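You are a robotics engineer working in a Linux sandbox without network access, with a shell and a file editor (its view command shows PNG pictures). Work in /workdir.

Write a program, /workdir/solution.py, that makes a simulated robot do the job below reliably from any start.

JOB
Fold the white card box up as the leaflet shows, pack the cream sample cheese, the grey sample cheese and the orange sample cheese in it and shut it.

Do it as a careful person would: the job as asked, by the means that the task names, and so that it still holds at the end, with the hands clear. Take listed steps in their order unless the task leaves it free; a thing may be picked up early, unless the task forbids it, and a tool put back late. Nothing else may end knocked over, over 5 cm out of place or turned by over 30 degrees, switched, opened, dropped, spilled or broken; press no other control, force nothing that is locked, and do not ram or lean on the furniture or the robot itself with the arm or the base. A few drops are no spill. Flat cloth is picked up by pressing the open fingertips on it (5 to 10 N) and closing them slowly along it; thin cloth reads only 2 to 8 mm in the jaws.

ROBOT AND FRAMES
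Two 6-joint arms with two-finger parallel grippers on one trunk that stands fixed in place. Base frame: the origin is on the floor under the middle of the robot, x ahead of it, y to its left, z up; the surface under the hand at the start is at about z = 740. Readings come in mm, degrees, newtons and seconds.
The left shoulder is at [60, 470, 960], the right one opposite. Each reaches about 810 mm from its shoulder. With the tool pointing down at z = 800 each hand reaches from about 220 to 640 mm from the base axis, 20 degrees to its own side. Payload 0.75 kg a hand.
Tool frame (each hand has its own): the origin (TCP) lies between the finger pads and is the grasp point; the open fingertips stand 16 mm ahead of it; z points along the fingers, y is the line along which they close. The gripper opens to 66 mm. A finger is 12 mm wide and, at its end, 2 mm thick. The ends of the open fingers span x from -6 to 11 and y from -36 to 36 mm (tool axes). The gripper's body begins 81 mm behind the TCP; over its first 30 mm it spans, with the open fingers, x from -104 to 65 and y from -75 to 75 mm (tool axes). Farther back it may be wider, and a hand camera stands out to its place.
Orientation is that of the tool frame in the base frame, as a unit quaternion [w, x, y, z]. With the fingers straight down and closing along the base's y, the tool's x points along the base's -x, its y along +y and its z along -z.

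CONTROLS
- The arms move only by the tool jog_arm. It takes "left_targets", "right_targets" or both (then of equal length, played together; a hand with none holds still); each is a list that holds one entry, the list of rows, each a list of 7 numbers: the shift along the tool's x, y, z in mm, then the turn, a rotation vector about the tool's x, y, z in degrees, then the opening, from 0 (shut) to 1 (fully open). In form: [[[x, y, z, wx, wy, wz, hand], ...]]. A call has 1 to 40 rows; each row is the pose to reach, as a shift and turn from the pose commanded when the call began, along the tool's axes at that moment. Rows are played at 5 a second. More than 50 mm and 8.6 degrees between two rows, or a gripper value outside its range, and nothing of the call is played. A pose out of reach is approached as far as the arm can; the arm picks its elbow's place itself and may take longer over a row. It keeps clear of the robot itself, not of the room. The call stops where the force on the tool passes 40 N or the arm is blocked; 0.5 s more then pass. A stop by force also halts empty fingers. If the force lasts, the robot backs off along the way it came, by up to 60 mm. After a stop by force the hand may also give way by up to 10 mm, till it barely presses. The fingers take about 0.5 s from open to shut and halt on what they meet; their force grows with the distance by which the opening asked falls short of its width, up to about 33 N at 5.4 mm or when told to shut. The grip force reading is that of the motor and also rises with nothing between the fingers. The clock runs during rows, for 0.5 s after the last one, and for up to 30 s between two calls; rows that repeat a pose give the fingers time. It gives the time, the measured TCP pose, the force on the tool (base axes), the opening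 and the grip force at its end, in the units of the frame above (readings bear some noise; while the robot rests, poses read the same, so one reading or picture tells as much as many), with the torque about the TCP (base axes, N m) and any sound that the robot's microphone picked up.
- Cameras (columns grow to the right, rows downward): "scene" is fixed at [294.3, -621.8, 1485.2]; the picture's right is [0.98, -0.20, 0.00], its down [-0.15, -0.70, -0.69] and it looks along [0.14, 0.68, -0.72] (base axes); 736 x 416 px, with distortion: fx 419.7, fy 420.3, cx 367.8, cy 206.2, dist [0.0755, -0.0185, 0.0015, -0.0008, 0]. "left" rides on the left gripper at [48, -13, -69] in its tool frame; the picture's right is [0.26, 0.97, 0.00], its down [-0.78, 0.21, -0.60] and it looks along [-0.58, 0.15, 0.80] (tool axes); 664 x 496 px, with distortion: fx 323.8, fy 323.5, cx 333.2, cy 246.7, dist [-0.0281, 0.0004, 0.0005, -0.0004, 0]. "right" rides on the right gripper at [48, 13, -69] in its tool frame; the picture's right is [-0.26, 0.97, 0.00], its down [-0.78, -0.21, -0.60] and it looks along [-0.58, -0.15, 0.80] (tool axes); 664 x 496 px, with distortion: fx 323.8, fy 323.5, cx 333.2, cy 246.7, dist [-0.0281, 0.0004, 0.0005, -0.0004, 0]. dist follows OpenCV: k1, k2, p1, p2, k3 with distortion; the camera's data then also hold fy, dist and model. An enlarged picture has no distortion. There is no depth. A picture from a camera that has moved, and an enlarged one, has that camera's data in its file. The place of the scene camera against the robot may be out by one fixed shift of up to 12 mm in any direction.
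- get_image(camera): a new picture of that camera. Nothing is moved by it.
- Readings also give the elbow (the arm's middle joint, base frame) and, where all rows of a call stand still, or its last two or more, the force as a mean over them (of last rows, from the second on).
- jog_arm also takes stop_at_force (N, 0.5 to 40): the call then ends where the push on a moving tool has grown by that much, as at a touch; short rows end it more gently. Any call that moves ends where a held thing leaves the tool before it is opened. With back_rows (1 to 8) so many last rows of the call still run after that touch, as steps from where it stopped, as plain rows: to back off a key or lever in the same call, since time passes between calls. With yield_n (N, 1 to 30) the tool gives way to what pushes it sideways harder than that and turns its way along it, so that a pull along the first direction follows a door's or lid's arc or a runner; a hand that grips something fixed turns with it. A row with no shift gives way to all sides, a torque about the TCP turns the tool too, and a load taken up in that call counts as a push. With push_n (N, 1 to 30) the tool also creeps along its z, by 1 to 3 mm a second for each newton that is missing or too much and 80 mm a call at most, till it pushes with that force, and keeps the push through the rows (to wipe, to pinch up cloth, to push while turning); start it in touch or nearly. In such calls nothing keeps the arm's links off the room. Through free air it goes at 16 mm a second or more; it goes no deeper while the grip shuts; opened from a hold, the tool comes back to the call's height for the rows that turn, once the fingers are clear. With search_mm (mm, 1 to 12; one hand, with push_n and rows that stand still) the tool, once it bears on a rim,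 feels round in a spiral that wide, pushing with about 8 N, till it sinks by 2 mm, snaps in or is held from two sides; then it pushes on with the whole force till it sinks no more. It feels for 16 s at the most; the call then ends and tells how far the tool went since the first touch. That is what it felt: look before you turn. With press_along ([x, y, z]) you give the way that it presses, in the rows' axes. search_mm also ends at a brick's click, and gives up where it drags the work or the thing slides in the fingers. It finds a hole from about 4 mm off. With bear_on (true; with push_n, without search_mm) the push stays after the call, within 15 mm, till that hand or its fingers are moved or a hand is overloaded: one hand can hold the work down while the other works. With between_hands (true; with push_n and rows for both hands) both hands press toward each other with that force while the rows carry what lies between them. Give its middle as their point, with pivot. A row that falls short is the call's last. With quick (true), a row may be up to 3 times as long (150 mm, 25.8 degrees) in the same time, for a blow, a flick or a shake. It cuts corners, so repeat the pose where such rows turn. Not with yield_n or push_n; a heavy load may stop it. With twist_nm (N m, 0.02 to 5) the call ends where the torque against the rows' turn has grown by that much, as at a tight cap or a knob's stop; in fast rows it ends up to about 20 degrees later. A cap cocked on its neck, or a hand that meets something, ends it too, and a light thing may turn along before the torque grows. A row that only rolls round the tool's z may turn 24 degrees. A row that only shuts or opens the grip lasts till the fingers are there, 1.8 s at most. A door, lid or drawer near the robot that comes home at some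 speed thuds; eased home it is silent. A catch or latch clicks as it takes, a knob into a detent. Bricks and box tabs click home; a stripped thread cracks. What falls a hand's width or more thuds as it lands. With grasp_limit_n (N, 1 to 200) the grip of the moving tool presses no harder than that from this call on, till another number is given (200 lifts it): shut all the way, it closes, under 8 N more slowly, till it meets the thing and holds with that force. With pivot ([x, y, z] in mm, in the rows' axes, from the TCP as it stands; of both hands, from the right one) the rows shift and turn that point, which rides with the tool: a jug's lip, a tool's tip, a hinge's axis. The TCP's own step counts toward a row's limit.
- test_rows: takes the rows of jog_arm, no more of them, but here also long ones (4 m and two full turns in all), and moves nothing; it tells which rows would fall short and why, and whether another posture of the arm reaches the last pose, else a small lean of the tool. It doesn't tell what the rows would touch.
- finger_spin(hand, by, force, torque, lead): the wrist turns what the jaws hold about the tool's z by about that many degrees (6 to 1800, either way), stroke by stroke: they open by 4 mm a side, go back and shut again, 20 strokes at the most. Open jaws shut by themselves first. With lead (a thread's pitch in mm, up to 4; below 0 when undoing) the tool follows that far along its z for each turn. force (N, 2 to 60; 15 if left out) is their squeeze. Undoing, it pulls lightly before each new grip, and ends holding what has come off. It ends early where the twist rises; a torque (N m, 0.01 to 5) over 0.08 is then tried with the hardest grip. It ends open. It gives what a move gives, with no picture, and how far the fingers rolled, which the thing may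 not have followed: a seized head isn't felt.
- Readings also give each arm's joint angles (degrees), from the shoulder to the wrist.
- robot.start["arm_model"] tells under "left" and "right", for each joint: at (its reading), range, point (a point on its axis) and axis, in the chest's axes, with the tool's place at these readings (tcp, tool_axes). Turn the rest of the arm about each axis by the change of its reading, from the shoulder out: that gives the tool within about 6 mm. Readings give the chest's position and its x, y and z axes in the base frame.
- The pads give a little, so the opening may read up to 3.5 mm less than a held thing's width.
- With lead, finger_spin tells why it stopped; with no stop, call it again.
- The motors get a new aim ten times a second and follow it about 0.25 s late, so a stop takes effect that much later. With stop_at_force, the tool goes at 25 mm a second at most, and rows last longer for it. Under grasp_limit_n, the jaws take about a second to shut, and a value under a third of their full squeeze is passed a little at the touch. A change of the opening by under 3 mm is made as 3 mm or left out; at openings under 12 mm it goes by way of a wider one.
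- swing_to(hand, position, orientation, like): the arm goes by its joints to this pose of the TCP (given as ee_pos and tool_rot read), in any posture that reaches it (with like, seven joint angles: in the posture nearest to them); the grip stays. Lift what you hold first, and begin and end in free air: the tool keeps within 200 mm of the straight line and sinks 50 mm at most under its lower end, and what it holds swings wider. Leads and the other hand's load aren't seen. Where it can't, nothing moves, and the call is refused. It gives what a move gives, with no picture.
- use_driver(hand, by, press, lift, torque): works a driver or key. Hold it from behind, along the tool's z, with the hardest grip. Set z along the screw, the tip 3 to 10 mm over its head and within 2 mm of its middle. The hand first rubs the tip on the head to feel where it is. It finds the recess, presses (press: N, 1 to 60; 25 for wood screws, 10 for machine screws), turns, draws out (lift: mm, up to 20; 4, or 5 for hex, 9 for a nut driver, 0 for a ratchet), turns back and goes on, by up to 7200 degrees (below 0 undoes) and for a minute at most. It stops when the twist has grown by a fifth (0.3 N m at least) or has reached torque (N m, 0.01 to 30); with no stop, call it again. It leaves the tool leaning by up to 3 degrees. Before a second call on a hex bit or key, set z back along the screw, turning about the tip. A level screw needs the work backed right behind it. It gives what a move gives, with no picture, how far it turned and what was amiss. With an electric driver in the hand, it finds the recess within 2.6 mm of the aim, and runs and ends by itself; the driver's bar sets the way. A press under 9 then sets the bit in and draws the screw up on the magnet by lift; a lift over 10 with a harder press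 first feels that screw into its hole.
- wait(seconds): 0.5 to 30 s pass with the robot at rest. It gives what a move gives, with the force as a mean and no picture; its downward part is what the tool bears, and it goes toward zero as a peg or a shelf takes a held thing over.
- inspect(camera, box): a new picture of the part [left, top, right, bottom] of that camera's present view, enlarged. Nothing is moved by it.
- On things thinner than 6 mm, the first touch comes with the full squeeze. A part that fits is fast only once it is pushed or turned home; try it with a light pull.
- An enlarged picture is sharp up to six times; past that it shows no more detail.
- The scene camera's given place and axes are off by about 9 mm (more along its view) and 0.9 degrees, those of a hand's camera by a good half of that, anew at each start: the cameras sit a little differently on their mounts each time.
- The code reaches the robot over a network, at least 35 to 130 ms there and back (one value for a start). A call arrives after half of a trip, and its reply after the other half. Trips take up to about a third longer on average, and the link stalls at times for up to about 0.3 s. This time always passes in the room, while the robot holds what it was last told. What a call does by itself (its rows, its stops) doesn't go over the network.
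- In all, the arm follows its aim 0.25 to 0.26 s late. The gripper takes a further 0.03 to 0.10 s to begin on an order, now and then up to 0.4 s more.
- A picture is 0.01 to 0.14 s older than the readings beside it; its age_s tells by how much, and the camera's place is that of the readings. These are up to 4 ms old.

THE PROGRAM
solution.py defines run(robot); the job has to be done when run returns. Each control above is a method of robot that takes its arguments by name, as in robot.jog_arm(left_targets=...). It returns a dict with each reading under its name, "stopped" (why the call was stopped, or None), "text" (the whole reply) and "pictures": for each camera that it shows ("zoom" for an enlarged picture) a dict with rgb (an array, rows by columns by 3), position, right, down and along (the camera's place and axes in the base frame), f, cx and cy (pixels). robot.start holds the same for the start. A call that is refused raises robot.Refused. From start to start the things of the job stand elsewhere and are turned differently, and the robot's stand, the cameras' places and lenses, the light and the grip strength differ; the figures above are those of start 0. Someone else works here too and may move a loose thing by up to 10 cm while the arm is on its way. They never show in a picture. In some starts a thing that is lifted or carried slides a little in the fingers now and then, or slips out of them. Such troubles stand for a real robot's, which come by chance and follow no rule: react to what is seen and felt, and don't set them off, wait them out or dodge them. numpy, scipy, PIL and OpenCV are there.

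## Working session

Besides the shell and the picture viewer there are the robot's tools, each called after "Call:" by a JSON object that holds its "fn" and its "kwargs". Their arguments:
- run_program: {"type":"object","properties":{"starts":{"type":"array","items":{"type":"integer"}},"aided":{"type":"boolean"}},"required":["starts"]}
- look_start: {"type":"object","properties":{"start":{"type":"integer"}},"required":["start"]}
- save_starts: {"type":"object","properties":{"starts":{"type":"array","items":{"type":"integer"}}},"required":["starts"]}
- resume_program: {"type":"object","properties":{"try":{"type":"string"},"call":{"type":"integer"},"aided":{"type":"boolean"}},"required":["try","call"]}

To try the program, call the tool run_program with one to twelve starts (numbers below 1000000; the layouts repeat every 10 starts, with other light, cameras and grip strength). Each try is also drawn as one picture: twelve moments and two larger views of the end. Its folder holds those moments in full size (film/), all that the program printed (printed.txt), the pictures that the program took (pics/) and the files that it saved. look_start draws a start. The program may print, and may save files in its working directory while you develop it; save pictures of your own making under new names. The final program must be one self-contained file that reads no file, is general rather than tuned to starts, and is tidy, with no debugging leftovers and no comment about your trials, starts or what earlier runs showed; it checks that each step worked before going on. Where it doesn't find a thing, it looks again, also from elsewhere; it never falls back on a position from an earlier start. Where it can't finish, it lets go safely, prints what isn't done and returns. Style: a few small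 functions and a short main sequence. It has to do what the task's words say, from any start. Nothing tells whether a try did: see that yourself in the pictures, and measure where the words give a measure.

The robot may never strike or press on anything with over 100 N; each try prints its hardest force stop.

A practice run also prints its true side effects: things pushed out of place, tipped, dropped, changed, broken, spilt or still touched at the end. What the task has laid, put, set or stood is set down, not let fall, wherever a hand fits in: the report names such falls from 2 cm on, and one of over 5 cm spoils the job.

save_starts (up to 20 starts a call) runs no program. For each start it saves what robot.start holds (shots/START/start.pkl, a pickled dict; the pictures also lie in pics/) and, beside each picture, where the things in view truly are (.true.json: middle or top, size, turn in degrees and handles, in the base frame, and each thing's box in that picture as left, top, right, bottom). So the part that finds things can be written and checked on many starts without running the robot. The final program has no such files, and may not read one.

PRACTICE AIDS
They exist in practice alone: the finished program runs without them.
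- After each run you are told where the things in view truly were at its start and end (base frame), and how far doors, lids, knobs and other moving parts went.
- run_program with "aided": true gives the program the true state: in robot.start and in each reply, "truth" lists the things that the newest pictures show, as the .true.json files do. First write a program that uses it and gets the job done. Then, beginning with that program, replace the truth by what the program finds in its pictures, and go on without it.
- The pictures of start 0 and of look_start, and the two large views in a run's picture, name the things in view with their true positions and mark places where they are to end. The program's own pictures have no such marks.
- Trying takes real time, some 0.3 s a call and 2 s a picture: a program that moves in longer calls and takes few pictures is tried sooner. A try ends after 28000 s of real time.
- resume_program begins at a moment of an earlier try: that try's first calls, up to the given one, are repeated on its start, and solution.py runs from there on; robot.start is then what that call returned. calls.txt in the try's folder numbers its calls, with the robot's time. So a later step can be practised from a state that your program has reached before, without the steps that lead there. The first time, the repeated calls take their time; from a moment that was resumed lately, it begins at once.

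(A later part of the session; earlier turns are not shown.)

```bash
cd /workdir; cat src/a_kin.py src/b_box.py src/c_vision.py src/e_calib.py
```

```text
"""Fold a pizza-style card box from its flat blank, pack three cheeses in it and shut it."""
import cv2
import numpy as np
from scipy.spatial.transform import Rotation

X, Y, Z = np.eye(3)
SIDES = ("left", "right")


class Failed(Exception):
    """A step could not be done."""


# ---------------------------------------------------------------- poses and arm kinematics

def unit(v):
    return np.asarray(v, float) / np.linalg.norm(v)


def turn(axis, degrees, about=(0, 0, 0)):
    """4 x 4 turn about an axis through a point."""
    m = np.eye(4)
    k = np.array([[0, -axis[2], axis[1]], [axis[2], 0, -axis[0]], [-axis[1], axis[0], 0]])
    a = np.radians(degrees)
    m[:3, :3] += np.sin(a) * k + (1 - np.cos(a)) * k @ k
    m[:3, 3] = about - m[:3, :3] @ about
    return m


def motion(shift, rotvec=(0, 0, 0)):
    """4 x 4 pose from a shift (mm) and a rotation vector (degrees)."""
    m = np.eye(4)
    m[:3, :3] = Rotation.from_rotvec(np.radians(rotvec)).as_matrix()
    m[:3, 3] = shift
    return m


def shift_and_turn(m):
    return np.r_[m[:3, 3], np.degrees(Rotation.from_matrix(m[:3, :3]).as_rotvec())]


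def apply(m, points):
    return np.asarray(points, float) @ m[:3, :3].T + m[:3, 3]


SHOULDER = {"left": np.array([60., 470, 960]), "right": np.array([60., -470, 960])}
JOINT_SIGN = {"left": np.array([-1, 1, 1, -1, 1, -1]), "right": np.ones(6)}
UPPER_ARM, FOREARM, HAND = np.array([60., 0, 300]), 300.0, 199.7


def forward(side, q):
    """Tool pose at six joint angles."""
    q = q * JOINT_SIGN[side]
    return (motion(SHOULDER[side]) @ turn(Z, q[0]) @ turn(Y, q[1]) @ motion(UPPER_ARM)
            @ turn(Y, q[2] - 90) @ motion(FOREARM * X) @ turn(X, q[3]) @ turn(Y, q[4]) @ turn(X, q[5])
            @ motion(HAND * X) @ turn(Y, 90))


def inverse(side, pose):
    """Joint angles for a tool pose (elbow up, wrist bent down); None if it is out of reach."""
    w = pose[:3, 3] - HAND * pose[:3, 2] - SHOULDER[side]
    flat, span, upper = np.hypot(w[0], w[1]), np.linalg.norm(w), np.linalg.norm(UPPER_ARM)
    if span > upper + FOREARM - 3:
        return None
    rise = np.arctan2(w[2], flat) + np.arccos((upper ** 2 + span ** 2 - FOREARM ** 2) / (2 * upper * span))
    dip = np.degrees(np.arctan2(upper * np.sin(rise) - w[2], flat - upper * np.cos(rise)))
    heading = np.degrees(np.arctan2(w[1], w[0]))
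    shoulder = np.degrees(np.arctan2(UPPER_ARM[2], UPPER_ARM[0]) - rise)
    wrist = (turn(Z, heading) @ turn(Y, dip)).T[:3, :3] @ (pose @ turn(Y, -90))[:3, :3]
    q = np.r_[heading, shoulder, dip - shoulder + 90, Rotation.from_matrix(wrist).as_euler("XYX", degrees=True)]
    return q * JOINT_SIGN[side] if q[1] < 67 and q[4] < 123 and max(abs(q[3]), abs(q[5])) < 171 else None



def jacobian(side, q, tip=(0, 0, 0)):
    """Shift (mm) of a point of the tool and turn (radians) per radian of each joint, in base axes."""
    now, columns = forward(side, q), []
    for step in np.eye(6) * 0.01:
        then = forward(side, q + step)
        spin = Rotation.from_matrix(then[:3, :3] @ now[:3, :3].T).as_rotvec()
        columns.append(np.r_[apply(then, tip) - apply(now, tip), spin] / np.radians(0.01))
    return np.array(columns).T

# ---------------------------------------------------------------- the box as hinged panels
# Box frame: origin in the middle of the floor panel, y toward the double front wall, z up.

def both_halves(half):
    return half + [(-x, y) for x, y in half[::-1]]


def panel_table():
    """name: (parent, point on the crease, axis that folds it inward, outline on the flat blank)."""
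    table = {
        "floor": (None, None, None, both_halves([(76.5, 81.5), (76.5, -81.5)])),
        "front": ("floor", (0, 81.5, 0), X, both_halves([(78, 130.5), (78, 86.6), (76.5, 81.5)])),
        "rim": ("front", (0, 130.5, 0), X, both_halves([(74, 137.5), (74, 130.5)])),
        "inner": ("rim", (0, 137.5, 0), X, both_halves([(24.6, 184.6), (26.4, 187.6), (57.5, 187.6), (60, 184.6),
                                                        (70.7, 184.6), (74.3, 137.5)])),
        "back": ("floor", (0, -81.5, 0), -X, both_halves([(77, -81.5), (77, -130.5)])),
        "lid": ("back", (0, -130.5, 0), -X, both_halves([(73.2, -130.5), (73.2, -283.5)])),
        "flap": ("lid", (0, -283.5, 0), -X, both_halves([(67.7, -283.5), (56.1, -325.2)])),
    }
    for s in (1, -1):
        for name, parent, crease, axis, outline in (
            ("side", "floor", (76.5, 0), -s * Y, [(76.5, 78.4), (126, 78.4), (126, -78.4), (76.5, -78.4)]),
            ("front ear", ("side", s), (0, 78.4), X,
             [(79.7, 78.4), (79.7, 138.5), (113.4, 138.5), (124, 118.4), (124, 78.4)]),
            ("back ear", ("side", s), (0, -78.4), -X,
             [(79.7, -78.4), (124, -78.4), (124, -114.4), (113.9, -134.7), (79.7, -134.7)]),
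            ("wing", "lid", (71.7, 0), -s * Y, [(73.2, -136.9), (81, -138.4), (89.9, -144.2), (97.3, -153.3),
                                                (105.9, -166.8), (113.7, -182), (113.7, -261.4), (73.2, -277.4)]),
        ):
            table[name, s] = (parent, (s * crease[0], crease[1], 0), axis, [(s * x, y) for x, y in outline[::s]])
    return table


PANELS = panel_table()
FOLDS = list(PANELS)[1:]
HALF_CARD = 1.5
SLOTS = [[(a, 77.3), (a, 73.1), (b, 73.1), (b, 77.3)] for a, b in ((23.9, 60.8), (-60.8, -23.9))]


def box_pose(state):
    x, y, z, tip_x, tip_y, yaw = state["box"]
    return motion((x, y, z)) @ turn(Z, yaw) @ turn(X, tip_x) @ turn(Y, tip_y)


def panel_poses(folds, root=np.eye(4)):
    """Where each panel's part of the flat blank has gone, at these fold angles."""
    poses = {"floor": root}
    for name, angle in zip(FOLDS, folds):
        parent, point, axis, _ = PANELS[name]
        poses[name] = poses[parent] @ turn(axis, angle, point)
    return poses


def outline_samples(step=4):
    """Points along all panel borders: place, outward normal, panel, and the panel across a crease (or -1)."""
    names, found = list(PANELS), []
    outlines = [(i, PANELS[name][3]) for i, name in enumerate(names)] + [(0, slot) for slot in SLOTS]
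    for i, outline in outlines:
        for a, b in zip(np.array(outline), np.roll(outline, -1, 0)):
            length = np.linalg.norm(b - a)
            normal = np.array([a[1] - b[1], b[0] - a[0]]) / length
            count = int(length / step) if length > 6 else 0
            for t in (np.arange(count) + 0.5) / max(count, 1):
                p = a + t * (b - a)
                across = [j for j, name in enumerate(names) if j != i and cv2.pointPolygonTest(
                    np.float32(PANELS[name][3]), tuple(p + 0.5 * normal), False) > 0]
                found.append((*p, 0, *normal, 0, i, across[0] if across else -1))
    found = np.array(found)
    return found[:, :3], found[:, 3:6], found[:, 6].astype(int), found[:, 7].astype(int)


EDGE_POINT, EDGE_NORMAL, EDGE_PANEL, EDGE_ACROSS = outline_samples()


def on_panels(state, points, panels):
    """Base-frame places of points given on the flat blank."""
    poses = np.array(list(panel_poses(state["folds"], box_pose(state)).values()))[panels]
    return np.einsum("nij,nj->ni", poses[:, :3, :3], points) + poses[:, :3, 3]


def visible_edges(state, eye):
    """Border points that stand out as seen from eye: flat places, outward normals and panels."""
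    poses = panel_poses(state["folds"], box_pose(state))
    eyes = np.array([apply(np.linalg.inv(m), eye) for m in poses.values()])
    facing = np.sign(eyes[:, 2])
    points = EDGE_POINT + np.outer(facing[EDGE_PANEL], HALF_CARD * Z)
    crease = EDGE_ACROSS >= 0
    points[crease] += EDGE_NORMAL[crease] * HALF_CARD * 0.7
    sight = unit_rows(eyes[EDGE_PANEL] - points)
    keep = (abs(sight[:, 2]) > 0.15) & (~crease | (facing[EDGE_PANEL] < 0) & (facing[EDGE_ACROSS] > 0))
    world = on_panels(state, points, EDGE_PANEL)
    for i, (name, m) in enumerate(poses.items()):
        local = apply(np.linalg.inv(m), world)
        behind = (local[:, 2] * facing[i] < 0) & (EDGE_PANEL != i) & (EDGE_ACROSS != i)
        hit = local + (eyes[i] - local) * (local[:, 2] / (local[:, 2] - eyes[i, 2]))[:, None]
        hull = cv2.convexHull(np.float32(PANELS[name][3]))[:, 0]
        for a, b in zip(hull, np.roll(hull, -1, 0)):
            behind &= (hit[:, :2] - a) @ unit([b[1] - a[1], a[0] - b[0]]) < 2
        keep &= ~behind
    return points[keep], EDGE_NORMAL[keep], EDGE_PANEL[keep]


def unit_rows(v):
    return v / (np.linalg.norm(v, axis=-1, keepdims=True) + 1e-9)


# ---------------------------------------------------------------- cameras and model fitting
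# A state holds the box pose, the fold angles and the errors of the robot's own figures:
# per arm six joint offsets and a shoulder shift, per camera a shift, a turn and a focal error.

TABLE_Z = 740.0


def first_state():
    state = {"box": np.array([420, 0, TABLE_Z + HALF_CARD, 0, 0, 0]), "folds": np.zeros(len(FOLDS))}
    state.update({side + " arm": np.zeros(9) for side in SIDES})
    state.update({name: np.zeros(7) for name in (*SIDES, "scene")})
    return state


def arm_error(state, side, q):
    """The motion that takes the tool from where it is read to where it is."""
    error = state[side + " arm"]
    return motion(error[6:]) @ forward(side, q + error[:6]) @ np.linalg.inv(forward(side, q))


class View:
    """One picture, with its camera and the edge images that the fits use."""

    def __init__(self, name, picture, q=None):
        self.name, self.q, self.lens = name, q, picture
        self.pose = np.eye(4)
        self.pose[:3] = np.column_stack([picture[k] for k in ("right", "down", "along", "position")])
        self.rgb = picture["rgb"].astype(np.float32)
        self.white = np.log(self.rgb[..., 2] + 20)
        self.wood = np.log(self.rgb[..., 0] + 20) - self.white
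        smooth = cv2.GaussianBlur(self.rgb, (0, 0), 1)
        dark = smooth.max(2) < 0.42 * np.percentile(smooth[..., 2], 95)
        dark = cv2.morphologyEx(dark.astype(np.uint8), cv2.MORPH_OPEN, np.ones((9, 9)))
        self.clear = np.zeros(dark.shape, np.float32)
        self.clear[4:-4, 4:-4] = 1 - cv2.dilate(dark, np.ones((9, 9)))[4:-4, 4:-4]

    def camera(self, state):
        pose = self.pose @ motion(state[self.name][:3], state[self.name][3:6])
        return pose if self.q is None else arm_error(state, self.name, self.q) @ pose

    def project(self, state, points):
        p = apply(np.linalg.inv(self.camera(state)), points)
        x, y = (np.clip(p[..., i] / np.maximum(p[..., 2], 1), -2, 2) for i in (0, 1))
        k1, k2, p1, p2, k3 = self.lens.get("dist", np.zeros(5))
        r = np.minimum(x * x + y * y, 3)
        s = 1 + r * (k1 + r * (k2 + r * k3)) + state[self.name][6] / 100
        x, y = x * s + 2 * p1 * x * y + p2 * (r + 2 * x * x), y * s + p1 * (r + 2 * y * y) + 2 * p2 * x * y
        return np.stack([self.lens["cx"] + self.lens["f"] * x,
                         self.lens["cy"] + self.lens.get("fy", self.lens["f"]) * y], -1)

    def edges(self, state):
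        """The model's visible border points, with their pixels and their outward normals in the picture."""
        points, normals, panels = visible_edges(state, self.camera(state)[:3, 3])
        at, out, along = (self.project(state, on_panels(state, p, panels))
                          for p in (points, points + normals, points + np.cross(Z, normals)))
        across = unit_rows((along - at) @ [[0, 1], [-1, 0]])
        return points, panels, at, across * np.sign(((out - at) * across).sum(1))[:, None]

    def drop(self, image, blur, pixels, normals):
        """How steeply an image falls along the normals at these pixels."""
        smooth = cv2.GaussianBlur(image, (0, 0), blur)
        slope = np.dstack([cv2.Sobel(smooth, -1, *d) * self.clear * blur / 8 for d in ((1, 0), (0, 1))])
        return -(sample(slope, pixels) * normals).sum(-1)

    def match(self, state, reach):
        """For each border point the card edge within reach pixels: points, panels, pixels, normals, found."""
        points, panels, at, normals = self.edges(state)
        steps = np.arange(-reach, reach + 0.01, 0.25)
        pixels = at[:, None] + steps[:, None] * normals[:, None]
        drop = self.drop(self.white, max(0.8, reach / 8), pixels, normals[:, None])
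        best = (np.minimum(drop, 0.1 + 0.1 * drop) * (1 - 0.5 * (steps / reach) ** 2)).argmax(1)
        index = np.arange(len(at))
        found = (drop[index, best] > 0.03) & (best > 0) & (best < len(steps) - 1)
        seen = sample(self.clear, at[:, None])[:, 0] > 0.9
        return [a[seen] for a in (points, panels, pixels[index, best] - 0.3 * normals, normals, found)]


def sample(image, pixels):
    return cv2.remap(image, np.float32(pixels), None, cv2.INTER_LINEAR)


def fit(state, views, spread, prior=None, reaches=(14, 9, 6, 4, 2.5, 2.5)):
    """Fit the entries of the state that have a spread to the card's edges; also gives their covariance."""
    prior = prior or state
    free = [(key, i, s) for key, sd in spread.items() for i, s in enumerate(sd) if s > 0]

    def moved(change):
        new = {key: value.copy() for key, value in state.items()}
        for (key, i, _), d in zip(free, change):
            new[key][i] += d
        return new

    stiffness = np.diag([s ** -2.0 for _, _, s in free])
    for reach in reaches:
        blocks = []
        for view in views:
            *matches, found = view.match(state, reach)
            points, panels, pixels, normals = (a[found] for a in matches)
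            world = on_panels(state, points, panels)

            def misfit(s, key=None):
                at = view.project(s, on_panels(s, points, panels) if key in ("box", "folds") else world)
                return ((at - pixels) * normals).sum(1)

            now = misfit(state)
            blocks.append(np.column_stack([now] + [
                (misfit(moved(d), key) - now) / 0.01 if key.split()[0] in ("box", "folds", view.name) else 0 * now
                for d, (key, _, _) in zip(np.eye(len(free)) * 0.01, free)]))
        misfits, slopes = np.vstack(blocks)[:, 0], np.vstack(blocks)[:, 1:]
        pull = stiffness @ [prior[key][i] - state[key][i] for key, i, _ in free]
        change = np.zeros(len(free))
        for _ in range(6):
            weight = 0.25 / (1 + ((misfits + slopes @ change) / (reach / 4)) ** 2)
            information = slopes.T @ (slopes * weight[:, None]) + stiffness
            change = np.linalg.solve(information, pull - slopes.T @ (weight * misfits))
        state = moved(change)
    return state, np.linalg.inv(information)


def agreement(state, views, panels=None):
    """Share of the model's border points in clear view that lie on an edge, and how many those are."""
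    hits = []
    for view in views:
        _, on, _, _, found = view.match(state, 2.5)
        hits += [f for f, i in zip(found, on) if panels is None or list(PANELS)[i] in panels]
    return (np.mean(hits) if hits else 0.0), int(np.sum(hits))


def outline_score(view, pixels, normals, blur):
    """How well each set of pixels follows a card edge against the wooden table."""
    white = view.drop(view.white, blur, pixels, normals)
    wood = view.drop(-view.wood, blur, pixels, normals)
    return np.clip(np.minimum(white, wood), 0, 0.06).sum(1)


def search_box(state, view, reach, swing):
    """Try places within reach mm and turns within swing degrees; gives the state that suits the picture best."""
    steps = np.arange(-reach, reach + 1, 6.0)
    shifts = np.array([(x, y, 0) for x in steps for y in steps])
    best = (-1, None)
    for yaw in np.arange(-swing, swing + 1, 3):
        trial = dict(state, box=state["box"] + [0, 0, 0, 0, 0, yaw])
        points, panels, _, normals = (a[::5] for a in view.edges(trial))
        pixels = view.project(trial, on_panels(trial, points, panels) + shifts[:, None])
        score = outline_score(view, pixels, normals, max(1.5, view.lens["f"] / 330))
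        if score.max() > best[0]:
            best = (score.max(), dict(trial, box=trial["box"] + np.r_[shifts[score.argmax()], 0, 0, 0]))
    return best[1]


def search_wrist(state, view):
    """Coarse turn of a wrist that brings the model onto the blank in its camera's picture."""
    steps = np.arange(-48, 49, 3.0)
    shifts = np.array([(x, y) for x in steps for y in steps])
    best = (-1, None)
    for roll in range(-6, 7, 2):
        trial = dict(state, **{view.name: state[view.name] + [0, 0, 0, 0, 0, roll, 0]})
        _, _, at, normals = view.edges(trial)
        score = outline_score(view, at[::2] + shifts[:, None], normals[::2], 3)
        if score.max() > best[0]:
            x, y = np.degrees(shifts[score.argmax()] / view.lens["f"]) * 0.85
            best = (score.max(), dict(state, **{view.name: trial[view.name] + [0, 0, 0, y, -x, 0, 0]}))
    return best[1]


# ---------------------------------------------------------------- finding the box, calibrating on it

OUTWARD = {"left": 1, "right": -1}
BOX_LOOSE = [30, 30, 0, 0, 0, 10]
ARM_SPREAD = [1.5, 1.5, 1.5, 2.5, 2, 2.5, 1.5, 1.5, 1.5]
CAMERA_SPREAD = [6, 6, 6, 0.6, 0.6, 0.6, 0.4]


def leaning(side, point, lean=0.0, sway=0.0, roll=0.0):
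    """Fingertips at point, leaning away from the shoulder, swayed sideways and rolled about the fingers."""
    away = np.subtract(point, SHOULDER[side])
    m = turn(Z, np.degrees(np.arctan2(away[1], away[0]))) @ turn(Y, -lean) @ turn(X, sway) @ turn(Z, -roll)
    return Aim(np.asarray(point, float), -m[:3, 2], m[:3, 1])


def rest_pose(side):
    return leaning(side, (300, OUTWARD[side] * 480, 990))


def survey_poses(rig, side):
    """Varied postures from which the wrist camera sees the blank."""
    s, poses = OUTWARD[side], []
    for x, y, height, lean, sway, roll in ((-60, 60, 170, 15, 0, 0), (-40, 60, 100, 10, 20, 60),
                                           (-80, 40, 130, 35, -20, 70), (-20, 80, 90, 5, -20, 0),
                                           (-60, 40, 110, 35, 15, -40), (0, 90, 150, 10, -10, -70),
                                           (-90, 60, 90, 0, 20, -50)):
        point = np.array([rig.state["box"][0] + x, rig.state["box"][1] - 50 + s * (y + 30), TABLE_Z + height])
        for _ in range(30):
            pose = leaning(side, point, lean, s * sway, -s * roll)
            if inverse(side, motion(15 * unit(point - SHOULDER[side])) @ pose.pose) is not None:
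                poses.append(pose)
                break
            point = point + 10 * unit((SHOULDER[side] - point) * [1, 1, 0])
    return poses


def calibrate(rig):
    for side in SIDES:
        rig.swing(side, rest_pose(side).pose)
    scene = rig.view("scene")
    state = search_box(rig.state, scene, 180, 36)
    state, _ = fit(state, [scene], {"box": BOX_LOOSE, "scene": CAMERA_SPREAD}, reaches=(6, 4, 2.5, 2.5))
    rig.state, prior = state, dict(first_state(), box=state["box"])
    views = [rig.scene_view(apply(box_pose(state), (0, -70, 0)), 260)]
    spread = {"box": BOX_LOOSE, "scene": CAMERA_SPREAD}
    for side in SIDES:
        spread.update({side: CAMERA_SPREAD, side + " arm": ARM_SPREAD})
        for i, pose in enumerate(survey_poses(rig, side)):
            rig.move(**{side: [pose]})
            view = rig.view(side)
            if i == 0:
                alone = search_wrist(rig.state, view)
                alone, _ = fit(alone, [view], {side: [30, 30, 30, 5, 5, 5]})
                rig.state = adopt(rig.state, alone, view)
            views.append(view)
            rig.state, _ = fit(rig.state, views, spread, prior, reaches=(14, 7, 4, 2.5))
            print(side, agreement(rig.state, [view]), rig.joints(side) - rig.hands[side].row[:6])
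        rig.move(**{side: [rest_pose(side)]})
    return views


def adopt(state, alone, view):
    return dict(state, **{view.name: alone[view.name]})
```

```bash
cd /workdir; cat dev/devlib.py dev/getck.py dev/ck; cat dev/chk.py; cat dev/load.py; cat dev/logs.py
```

```text
import pickle, base64, zlib, time
np.set_printoptions(precision=2, suppress=True, linewidth=200)
TN={'right side':('side',-1),'left side':('side',1),'right front ear':('front ear',-1),'left front ear':('front ear',1),'right back ear':('back ear',-1),'left back ear':('back ear',1),'right lid wing':('wing',-1),'left lid wing':('wing',1),'front wall':'front','wall top':'rim','inner wall':'inner','back wall':'back','lid':'lid','lid flap':'flap'}
def short(n): return n if isinstance(n,str) else ''.join(w[0] for w in n[0].split())+'-+'[n[1]>0]
def truth(rig):
    T=rig.reading.get('truth') or []
    ang={TN[t['name'][15:]]:t['now'] for t in T if 'now' in t}
    b=[t for t in T if t['name']=='white card box']
    return (None if not b else np.array([*b[0]['centre'],b[0]['tilt'],0,b[0]['yaw']%360-180])),ang
LAST={}
def tell(rig,tag=''):
    b,ang=truth(rig)
    s=f"[{rig.robot.n}] {tag} t={rig.reading['t']:.0f} box {None if b is None else b[[0,1,2,3,5]].astype(int)} "+' '.join(f'{short(k)}={v:.0f}' for k,v in ang.items() if abs(v-LAST.get(k,0))>1.5); LAST.update(ang)
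    for h in SIDES:
        e=(rig.pose(h)[:3,3]-rig.goal(h)[:3,3])
        if rig.pose(h)[2,3]<950 and (h,e.round(0).tolist())!=LAST.get(h): s+=f" |{h[0]} e{e.round(0).astype(int)} F{np.round(rig.reading[h+'_ft_force']).astype(int)} w{rig.reading[h+'_gripper_width']:.0f}"
        LAST[h]=(h,e.round(0).tolist())
    snd=[l for l in rig.reading['text'].split('\n') if not l.startswith(('t:','left_','right_','chest','left joints','right joints'))]
    print(s,*snd)
class Count:
    def __init__(s,r,n=0): s._r=r; s.n=n; s.start=r.start; s.Refused=r.Refused
    def __getattr__(s,k):
        f=getattr(s._r,k)
        def g(**kw): s.n+=1; return f(**kw)
        return g
def checkpoint(rig,name=''): logit(rig); print('checkpoint',name,'call',rig.robot.n)
def restore(robot,blob):
    d=pickle.loads(zlib.decompress(base64.b64decode(blob))); rig=Rig(Count(robot,d.pop('n')))
    for h,v in d.pop('hands').items():
        if 'row' not in v: v['row']=np.r_[v['q'],v['opening'],np.zeros(6)]
        rig.hands[h].__dict__.update({k:v[k] for k in('row','command','lag')})
    sc=d.pop('scene0'); sc['rgb']=np.zeros((416,736,3),np.uint8)
    rig.robot.start=dict(robot.start,pictures={'scene':sc}); rig.__dict__.update(d); return rig
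def keep(view,name):
    pickle.dump((view.name,view.lens,view.q),open(f'view_{name}.pkl','wb'))
def B(rig,u,v,h): return apply(box_pose(rig.state),(u,v,h))
def Bd(rig,d): return box_pose(rig.state)[:3,:3]@np.array(d,float)
def snap(rig,r=170,mid=(0,0,20)): return rig.scene_view(B(rig,*mid),r)
def relocate(rig,search=False):
    v=rig.scene_view(B(rig,0,-70,0),260); b,ang=truth(rig)
    for k,a in ang.items(): rig.state['folds'][FOLDS.index(k)]=a
    if search: rig.state=search_box(rig.state,v,40,12)
    rig.state,_=fit(rig.state,[v],{'box':BOX_LOOSE}); print('located',rig.state['box'],agreement(rig.state,[v]))
DRY=False
def shot(*a,**k): pass
def setf(rig,name,a): rig.state['folds'][FOLDS.index(name)]=a
def grip(rig,h,w,limit=None,rows=3):
    hd=rig.hands[h]; hd.row=hd.row.copy(); hd.row[6]=w
    if DRY: return
    rig.play({h:[(hd.command,w/66)]*rows},**({} if limit is None else {'grasp_limit_n':limit}))
def ang(rig,name): return rig.state['folds'][FOLDS.index(name)] if DRY else truth(rig)[1].get(name,np.nan)
def tipat(rig,h,tip): return apply(np.linalg.inv(box_pose(rig.state)),apply(rig.pose(h),tip)).round(1) if not DRY else 0
LOG={}
def pack(rig):
    d={k:v for k,v in rig.__dict__.items() if k not in('robot','reading','hands')}
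    d['hands']={h:dict(rig.hands[h].__dict__) for h in SIDES}; d['n']=rig.robot.n
    d['reading']={k:v for k,v in rig.reading.items() if k!='pictures'}; d['scene0']={k:v for k,v in rig.robot.start['pictures']['scene'].items() if k!='rgb'}
    return pickle.dumps(d)
def logit(rig):
    with open('log.pkl','ab') as f: pickle.dump((rig.robot.n,pack(rig)),f)
_play0=Rig.play
def _logplay(self,aims,**k):
    try: _play0(self,aims,**k)
    finally: logit(self)
Rig.play=_logplay
def run(robot):
    rig=restore(robot,BLOB) if BLOB else Rig(Count(robot))
    try: main(rig)
    except Failed as e: print('FAILED',e)
def truebox(rig):
    if DRY: return
    b,a=truth(rig)
    if b is not None: rig.state['box'][[0,1,5]]=b[[0,1,5]]+[2,3,.6]
def A(rig,p,pointing,closing,tip=(3,0,16),w=None,push=(0,0,0)): return Aim(B(rig,*p),Bd(rig,pointing),Bd(rig,closing),tip,w,Bd(rig,push))
QUIET=set()
def note(rig,tag):
    if tag not in QUIET: tell(rig,'  '+tag)
def tipnote(rig,tag,h,st):
    if tag in QUIET: return
    if DRY: return tell(rig,tag)
    w=rig.reading[h+'_gripper_width']; M=np.linalg.inv(st.frame)@rig.pose(h); c=st.aim(0,0,1,0).tip[0]; f=st.facing; b,a=truth(rig)
    print(f'  [{rig.robot.n}] {tag} w={w:.1f} F={rig.reading[h+"_finger_force"]}',apply(M,(c,-f*w/2,16))[[0,2]].round(1),apply(M,(c,f*w/2,16))[[0,2]].round(1),None if b is None else b[[0,1,5]],' '.join(f'{short(k)}={v:.0f}' for k,v in a.items() if abs(v)>1.5))
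def held(rig,h,*a,**k):
    H=Hold(rig,h,*a,**k); H.stance.frame[:3,3]+=apply(rig.goal(h),H.aim().tip)-H.stance.frame[:3,3]; return H
import pickle,glob
def getck(spec):
    """'runs/x/ck.pkl' or 'RUN:CALL'"""
    if spec.endswith('.pkl'): d=pickle.load(open(spec,'rb'))
    else:
        r,n=spec.split(':'); f=open(glob.glob(f'/workdir/runs/{int(r):03d}_*')[0]+'/log.pkl','rb'); L={}
        try:
            while 1: k,v=pickle.load(f); L[k]=v
        except EOFError: pass
        n=int(n); d=pickle.loads(L[max(k for k in L if k<=n)]); d['n']=n
        if n not in L and max(L)>n: d['state']=pickle.loads(L[min(k for k in L if k>n)])['state']
    d['scene0'].pop('rgb',None); return d
#!/bin/bash
python3 /workdir/dev/chk.py "$@" | sed 's/|[lr].f. [a-z+,:0-9-]*//g' | grep "=.*=\|FAIL\||"
#!/usr/bin/env python3
"""chk.py experiment.py [ck.pkl]: dry run with clearance checks; shot(rig) draws."""
exec(open('/workdir/dev/load.py').read()); exec(open('/workdir/dev/body.py').read())
from scipy.spatial import ConvexHull
SHOTS=[]
def hulls(side,pose,opening):
    out=[]
    for lo,hi in (((-20,-75,-100),(20,75,-68)),((-38,-22,-130),(20,22,-80)),((-62,-10,-125),(-38,10,-105)),((20,-22,-92),(60,22,-68)),((-30,-28,-225),(25,28,-130))):
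        out.append(apply(pose,_box(lo,hi,999)))
    out.append(apply(pose@motion((-88,0,-110),(0,27,0)),_box((-23,-25,-14),(23,25,14),999)))
    for f in fingers(opening):
        out.append(apply(pose,f[f[:,2]>-35])); out.append(apply(pose,f[f[:,2]<-31]))
    q=inverse(side,pose)
    if q is not None:
        a=arm_pts(side,q); out+=[a[:len(_FA)],a[len(_FA):]]
    return out
def draw(state,hands,tag='',views=((-90,0),(180,0),(180,89.9)),scale=1.15,size=(430,380),mid=None):
    tris=[]
    for side,(pose,op) in hands.items():
        for P in hulls(side,pose,op):
            for s in ConvexHull(P,qhull_options='QJ').simplices: tris.append((P[s],(200,120,60) if side=='left' else (60,90,210)))
    for name,m in panel_poses(state['folds'],box_pose(state)).items():
        o=np.array(PANELS[name][3],float); o=apply(m,np.c_[o,np.zeros(len(o))]); c=o.mean(0)
        col=(235,235,235) if name in('floor','lid') else (150,230,230) if 'ear' in str(name) else (170,225,170) if isinstance(name,tuple) else (220,190,230)
        for a,b in zip(o,np.roll(o,-1,0)): tris.append((np.array([a,b,c]),col))
    ims=[]; mid=apply(box_pose(state),(0,0,70) if mid is None else mid)
    for az,el in views:
        az,el=np.radians([az,el]); e=np.array([np.cos(az)*np.cos(el),np.sin(az)*np.cos(el),np.sin(el)]); r=unit(np.cross(Z,e)); u=np.cross(e,r)
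        W,H=size; im=np.full((H,W,3),255,np.uint8); zb=np.full((H,W),-1e9)
        pr=lambda P: np.c_[W/2+(P-mid)@r*scale,H/2-(P-mid)@u*scale,(P-mid)@e]
        for T,col in tris:
            p=pr(T); n=np.cross(T[1]-T[0],T[2]-T[0]); 
            if np.linalg.norm(n)<1e-3: continue
            n=unit(n); sh=.55+.45*abs(n@unit(e+.5*u+.3*r))
            lo=np.clip(np.floor(p[:,:2].min(0))-1,0,(W,H)).astype(int); hi=np.clip(np.ceil(p[:,:2].max(0))+2,0,(W,H)).astype(int)
            if (hi<=lo).any(): continue
            m=np.zeros((hi[1]-lo[1],hi[0]-lo[0]),np.uint8); cv2.fillConvexPoly(m,np.round((p[:,:2]-lo)*16).astype(np.int32),1,8,4)
            yy,xx=np.nonzero(m); yy+=lo[1]; xx+=lo[0]
            if abs(n@e)>.03: co=np.linalg.solve(np.c_[p[:,:2],np.ones(3)],p[:,2]); z=np.clip(co[0]*xx+co[1]*yy+co[2],p[:,2].min(),p[:,2].max())
            else: z=np.full(len(xx),p[:,2].max()); sh=.3
            k=z>zb[yy,xx]; zb[yy[k],xx[k]]=z[k]; im[yy[k],xx[k]]=np.array(col)*sh
        if el<.01: y=int(pr(np.array([[0,0,740.]]))[0,1]); cv2.line(im,(0,y+1),(W,y+1),(60,140,190),1)
        cv2.putText(im,f'{tag} az{np.degrees(az):.0f}',(3,12),0,.4,(0,0,0)); ims.append(im)
    return ims
def panel_gaps(state,P):
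    """least distance from points to each panel's faces"""
    out={}
    for name,m in panel_poses(state['folds'],box_pose(state)).items():
        L=apply(np.linalg.inv(m),P); hull=cv2.convexHull(np.float32(PANELS[name][3]))[:,0]
        d=np.max([(L[:,:2]-a)@unit([b[1]-a[1],a[0]-b[0]]) for a,b in zip(hull,np.roll(hull,-1,0))],0)
        out[name]=(np.hypot(np.maximum(d,0),np.maximum(abs(L[:,2])-0,0))-1.5).min()
    return out
class Fake:
    Refused=Exception
    def __init__(s): s.start={'t':0}
    def wait(s,**k): return RIG.reading
def shot(rig,tag='',**k): SHOTS.extend(draw(rig.state,{h:(rig.goal(h),rig.hands[h].row[6]) for h in SIDES},tag,**k))
TR={}; STAT={}
def _aims(self,side,track):
    TR[side]=track; h=self.hands[side]; h.row=track[-1]; self.reading[side+'_gripper_width']=60; self.reading[side+'_finger_force']=9; return track
def _play(self,aims,**kw):
    global RIG; RIG=self
    n=len(next(iter(aims.values()))); self.reading['t']+=n/5+.6; self.robot.n+=1+(n-1)//40
    for i in range(n):
        parts={}
        for h in SIDES:
            row=TR[h][i] if h in aims else self.hands[h].row; e=self.state[h+' arm']
            parts[h]=hand_parts(h,motion(e[6:])@forward(h,row[:6]+e[:6]),row[6])
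            if h in aims:
                for k,v in (('stand',stand_gap(parts[h])),('table',min(parts[h][k][:,2].min() for k in('body','arm'))-740),('q4',abs(row[4])),('q5',175-abs(row[5])),('q3',175-abs(row[3])),('q1',90-row[1])):
                    STAT[h[0]+k]=min(STAT.get(h[0]+k,1e9),v)
        STAT['hh']=min(STAT.get('hh',1e9),gap(*parts.values()))
def tell(rig,tag=''):
    s=f'{tag:12s} t={rig.reading["t"]:.0f} '+' '.join(f'{k}={v:.0f}' for k,v in STAT.items() if v<30); STAT.clear()
    for h in SIDES:
        for k,P in hand_parts(h,rig.goal(h),rig.hands[h].row[6]).items():
            g={short(n) if not isinstance(n,str) else n:v for n,v in panel_gaps(rig.state,P).items() if v<6}
            if g: s+=f' |{h[0]}.{k} '+','.join(f'{n}:{v:.0f}' for n,v in g.items())
    print(s)
Rig.commands=_aims; Rig.play=_play
def snap(*a,**k): pass
def checkpoint(*a): pass
def relocate(*a,**k): pass
DRY=True
if __name__=='__main__':
    BLOB=None
    if len(sys.argv)>2:
        exec(open('/workdir/dev/getck.py').read()); d=getck(sys.argv[2]); BLOB=base64.b64encode(zlib.compress(pickle.dumps(d)))
    exec(open(sys.argv[1]).read())
    try: run(Fake())
    except Failed as e: print('FAILED',e)
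    if SHOTS: grid(SHOTS,3)
import glob,pickle,json,sys,os
exec(''.join(open(f).read() for f in sorted(glob.glob('/workdir/src/[a-y]_*.py')))+open('/workdir/dev/devlib.py').read())
def grid(ims,cols,path='/workdir/v/a.png',size=None):
    if size: ims=[cv2.resize(i,size,interpolation=cv2.INTER_AREA) for i in ims]
    h=max(i.shape[0] for i in ims); w=max(i.shape[1] for i in ims)
    ims=[cv2.copyMakeBorder(i,0,h-i.shape[0],0,w-i.shape[1],0) for i in ims]; ims+=[0*ims[0]]*(-len(ims)%cols)
    cv2.imwrite(path,np.vstack([np.hstack(ims[i:i+cols]) for i in range(0,len(ims),cols)]))
def lastrun(): return sorted(glob.glob('/workdir/runs/*'),key=lambda s:int(s.split('/')[-1].split('_')[0]))[-1]
def zooms(n=3,cols=3,size=(520,400),pat='*zoom*'): grid([cv2.imread(f) for f in sorted(glob.glob(lastrun()+f'/pics/{pat}.png'))][-n:],cols,size=size)
#!/usr/bin/env python3
"""logs.py RUN side n0 n1: forces and joint errors"""
exec(open('/workdir/dev/load.py').read())
f=open(glob.glob(f'/workdir/runs/{int(sys.argv[1]):03d}_*')[0]+'/log.pkl','rb'); h=sys.argv[2]
while 1:
    try: n,v=pickle.load(f)
    except EOFError: break
    if not int(sys.argv[3])<=n<=int(sys.argv[4]): continue
    d=pickle.loads(v); r=d['reading']; q=np.delete(r[h+'_joint angles'],2); row=d['hands'][h]['row']
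    print(n,'F',np.round(r[h+'_ft_force']).astype(int),'w',r[h+'_gripper_width'],'dq',(q-row[:6]).round(1),'pre',row[7:].round(1),'lag',d['hands'][h]['lag'].round(1))
```

```bash
cd /workdir; cat runs/040_start0/printed.txt; ls runs/040_start0 runs/040_start0/*/; cat dev/e19.py dev/e21.py dev/e20.py; cat dev/body.py
```

```text
[123]   under t=326 box [402 -86 741   0  -1] inner=10 rim=71 front=19 be-=88 fe+=91 be+=90 fe-=92 s-=83 s+=79 |l e[ 1  1 -3] F[-8  7  5] w66 |r e[0 0 0] F[-3 -2 19] w8
[124]   62 t=328 box [402 -86 741   0  -1] front=61 |r e[ 0  0 -1] F[ -7 -10  18] w8
[125]   62 82 t=329 box [402 -86 741   0  -1] front=71 |l e[-1 -5  5] F[-1  4 -6] w40
[126]   62 100 t=330 box [403 -86 741   0  -1] rim=79 inner=12 front=66 |l e[ 0 -2  4] F[-6 11  6] w40 |r e[ 1  0 -1] F[-2 -6 18] w8
[127]   64 116 t=331 box [403 -86 741   0  -1] rim=76 inner=15 front=76 fe+=104 |l e[ 0 -5  9] F[-6  8 17] w39
[128]   72 114 t=332 box [403 -86 741   0  -1] front=79 fe-=97 fe+=109 |l e[ 0 -3 10] F[-7 10 20] w39 |r e[ 0  0 -1] F[-6 -6 19] w7
[129]   80 114 t=332 box [403 -86 741   0  -1] rim=72 inner=19 front=85 fe-=104 fe+=117 s+=82 |l e[ 1 -2 12] F[-10  10  20] w39
[130]   86 122 t=334 box [403 -86 741   0  -1] rim=84 fe-=98 fe+=122 s-=89 s+=92 |l e[ 1  1 12] F[-14  20  25] w36
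FAILED the arm was stopped: stopped in row 2 (left hand): the force on the tool passed its limit at 40 N (the readings are from after the stop); the commanded pose is now the measured one
runs/040_start0:
calls.txt
film
film.png
log.pkl
printed.txt
solution.py

runs/040_start0/film/:
00_319s.png
01_319s.png
02_319s.png
03_319s.png
04_319s.png
05_319s.png
06_335s.png
07_335s.png
08_335s.png
09_335s.png
10_335s.png
11_335s.png
QUIET|={'beyond','down','squeeze','60','swung','pinched'}
DW=[0,[30,30],[15]]
def dwell(rig):
    for t in DW.pop() or []: rig.reading=rig.robot.wait(seconds=t)
def main(rig):
    hold=held(rig,'left',(0,45),35,-1)
    if 1:
        truebox(rig)
        pry_up(hold,'right',Stance(crease_frame(rig.state,('side',1)),4,1),49.5,-50,19); truebox(rig)
        sweep(hold,'right',Stance(crease_frame(rig.state,('side',1)),30,1),49.5,-50,12,145); setf(rig,('side',1),72); tell(rig,'far up'); truebox(rig)
        pry_up(hold,'right',Stance(crease_frame(rig.state,('side',-1)),0,-1),49.5,50,12); truebox(rig)
        sweep(hold,'right',Stance(crease_frame(rig.state,('side',-1)),-8,-1),49.5,52,12,145); setf(rig,('side',-1),72); tell(rig,'near up'); truebox(rig)
        for s in (-1,1):
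            fold_ear(hold,'right',s,-1,42,s); setf(rig,('back ear',s),90); tell(rig,'ear'); truebox(rig)
    hold.__exit__(None); rig.move(left=[Stance(box_pose(rig.state),-40,1).aim(0,90,0,8,0,130)])
    with Hold(rig,'right',(0,-25),20,1) as hold:
        truebox(rig)
        for s in (-1,1):
            fold_ear(hold,'left',s,1,42,s); setf(rig,('front ear',s),90); tell(rig,'ear'); truebox(rig)
        pry_up(hold,'left',Stance(crease_frame(rig.state,'rim'),-24,1),54.1,-12,15,roll=34); tell(rig,'pried'); truebox(rig)
        st=Stance(crease_frame(rig.state,'front'),0,1)
        sweep(hold,'left',st,103,0,4,82,roll=-15,stiffness=.17,curl=9); tell(rig,'swept'); truebox(rig)
        st=Stance(crease_frame(rig.state,'front'),0,1)
        raise_front(hold,st); setf(rig,'front',90); setf(rig,'rim',65); setf(rig,'inner',65)
    rig.move(right=[rest_pose('right')]); snap(rig,130)
    lock_front(rig,st); tell(rig,'done'); rig.move(left=[rest_pose('left')]); snap(rig,130)
import os
def main(rig):
    rig.state['box'][[0,1,5]]=eval(os.environ['BOX'])
    rig.move(left=[rest_pose('left')],right=[rest_pose('right')])
    rig.move(right=[Stance(box_pose(rig.state),5,1).aim(0,90,0,8,0,-120)]); STAT.clear()
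    with Hold(rig,'left',(0,45),35,-1) as hold:
        pry_up(hold,'right',Stance(crease_frame(rig.state,('side',1)),4,1),49.5,-50)
        sweep(hold,'right',Stance(crease_frame(rig.state,('side',1)),30,1),49.5,-50,12,137)
        pry_up(hold,'right',Stance(crease_frame(rig.state,('side',-1)),0,-1),49.5,50)
        sweep(hold,'right',Stance(crease_frame(rig.state,('side',-1)),-8,-1),49.5,52,12,137); out('sides')
        for s in (-1,1): fold_ear(hold,'right',s,-1,42,s)
        out('bears')
    rig.move(left=[Stance(box_pose(rig.state),-40,1).aim(0,90,0,8,0,130)])
    with Hold(rig,'right',(0,-25),20,1) as hold:
        for s in (-1,1): fold_ear(hold,'left',s,1,42,s)
        out('fears')
        pry_up(hold,'left',Stance(crease_frame(rig.state,'rim'),-24,1),54.1,-12,roll=30); out('fpry')
        st=Stance(crease_frame(rig.state,'front'),0,1)
        sweep(hold,'left',st,103,0,4,82,roll=-15,stiffness=.17,curl=9); out('fsweep')
        raise_front(hold,st)
    rig.move(right=[rest_pose('right')]); lock_front(rig,st); out('lock')
def out(t): print(t,' '.join(f'{k}={v:.0f}' for k,v in STAT.items() if v<20),end='; '); STAT.clear()
def note(*a): pass
def tipnote(*a): pass
def p1(hold, side, stance, length, y, steps, roll=28, force=16.0, level=-2.3, limit=12, P=2, quick=True):
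    def aim(z, turned, width=FULL_OPENING, press=0.0, grip=None):
        return stance.aim(pin, z, -1, width, turned, y, (grip is not None) * shove - press * Z, grip)
    def span(turned):
        return -pin * np.cos(np.radians(turned)) + np.sqrt(length ** 2 - (pin * np.sin(np.radians(turned))) ** 2)
    rig, pin = hold.rig, max(length - 62, -16)
    shove = P * unit((apply(np.linalg.inv(stance.frame), hold.stance.frame[:3, 3]) - (length, y, 0)) * (1, 1, 0))
    rig.move(**{side: [aim(70, 0),aim(14, level)]})
    rig.move(40, **{side: [aim(HALF_CARD, level, press=share * force) for share in (0, 0.5, 1)]})
    tipnote(rig, "down", side, stance)
    hold.against(40, side, [aim(HALF_CARD, level - i / 20, span(0), force, 0) for i in range(3)], {"grasp_limit_n": limit})
    tipnote(rig, "squeeze", side, stance)
    hold.against(700, side, [aim(HALF_CARD, turned, span(turned), force, 0) for turned in np.linspace(level, roll, steps+1)[1:]],{'quick':quick})
    tipnote(rig, "rolled", side, stance); shot(rig)
    hold.against(80, side, [aim(HALF_CARD, roll, press=force / 3), aim(HALF_CARD, roll), aim(14, roll), aim(70,10)], {"grasp_limit_n": 200})
    tell(rig,'rest'); truebox(rig)
def main(rig):
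    hold=held(rig,'left',(0,45),35,-1); truebox(rig)
    p1(hold,'right',Stance(crease_frame(rig.state,('side',1)),4,1),49.5,-50,6,P=11,quick=False)
    p1(hold,'right',Stance(crease_frame(rig.state,('side',-1)),0,-1),49.5,50,6,P=8,limit=16,quick=False)

from scipy.spatial import cKDTree
def _box(lo,hi,st=7):
    g=np.stack(np.meshgrid(*[np.linspace(a,b,max(2,int((b-a)/st)+2)) for a,b in zip(lo,hi)]),-1).reshape(-1,3)
    return g[((g==lo)|(g==hi)).any(1)]
_BODY=np.vstack([_box((-20,-75,-100),(20,75,-68)),_box((-38,-22,-130),(20,22,-80)),_box((-62,-10,-125),(-38,10,-105)),
  apply(motion((-88,0,-110),(0,27,0)),_box((-23,-25,-14),(23,25,14))),_box((20,-22,-92),(60,22,-68)),_box((-30,-28,-225),(25,28,-130),10)])
def finger_pts(opening,s):
    P=[]
    for d in list(np.arange(0,20,1.5))+list(np.arange(20,75,3)):
        yi=opening/2+.3+d*.085; yo=opening/2+2+min(d,50)*.40+max(0,min(d,70)-50)*.2; hw=5.3+min(d,62)*.38; c=3-3*d/70
        ring=_box((c-hw,yi,0),(c+hw,yo,0),3)[:,:2]; ring=np.unique(ring,axis=0)
        ring=ring[(abs(abs(ring[:,0]-c)-hw)<1e-6)|(abs(ring[:,1]-yi)<1e-6)|(abs(ring[:,1]-yo)<1e-6)]
        P+=[(x,s*y,16-d) for x,y in ring]
    return np.vstack([np.array(P),_box((-20,opening/2+6,-70),(20,opening/2+26,-56))*[1,s,1]])
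_FC={}
def fingers(opening):
    k=round(opening)
    if k not in _FC: _FC[k]=[finger_pts(k,s) for s in (1,-1)]
    return _FC[k]
def arm_pts(side,q):
    q=q*JOINT_SIGN[side]; e=motion(SHOULDER[side])@turn(Z,q[0])@turn(Y,q[1])@motion(UPPER_ARM)@turn(Y,q[2]-90)
    return np.vstack([apply(e,_FA),apply(e@turn(X,q[3]),_FB)])
_FA=_box((-25,-40,-25),(200,40,25),15); _FB=_box((200,-35,-22),(320,35,22),12)
def hand_parts(side,pose,opening):
    q=inverse(side,pose); f=fingers(opening)
    return {'f+':apply(pose,f[0]),'f-':apply(pose,f[1]),'body':apply(pose,_BODY),'arm':arm_pts(side,q) if q is not None else apply(pose,_BODY[:1])}
def gap(A,B_): return cKDTree(np.vstack(list(A.values()))).query(np.vstack(list(B_.values())))[0].min()
def stand_gap(A):
    P=np.vstack(list(A.values())); return np.hypot(np.maximum(P[:,0]-185,0),np.maximum(P[:,2]-815,0)).min()
```

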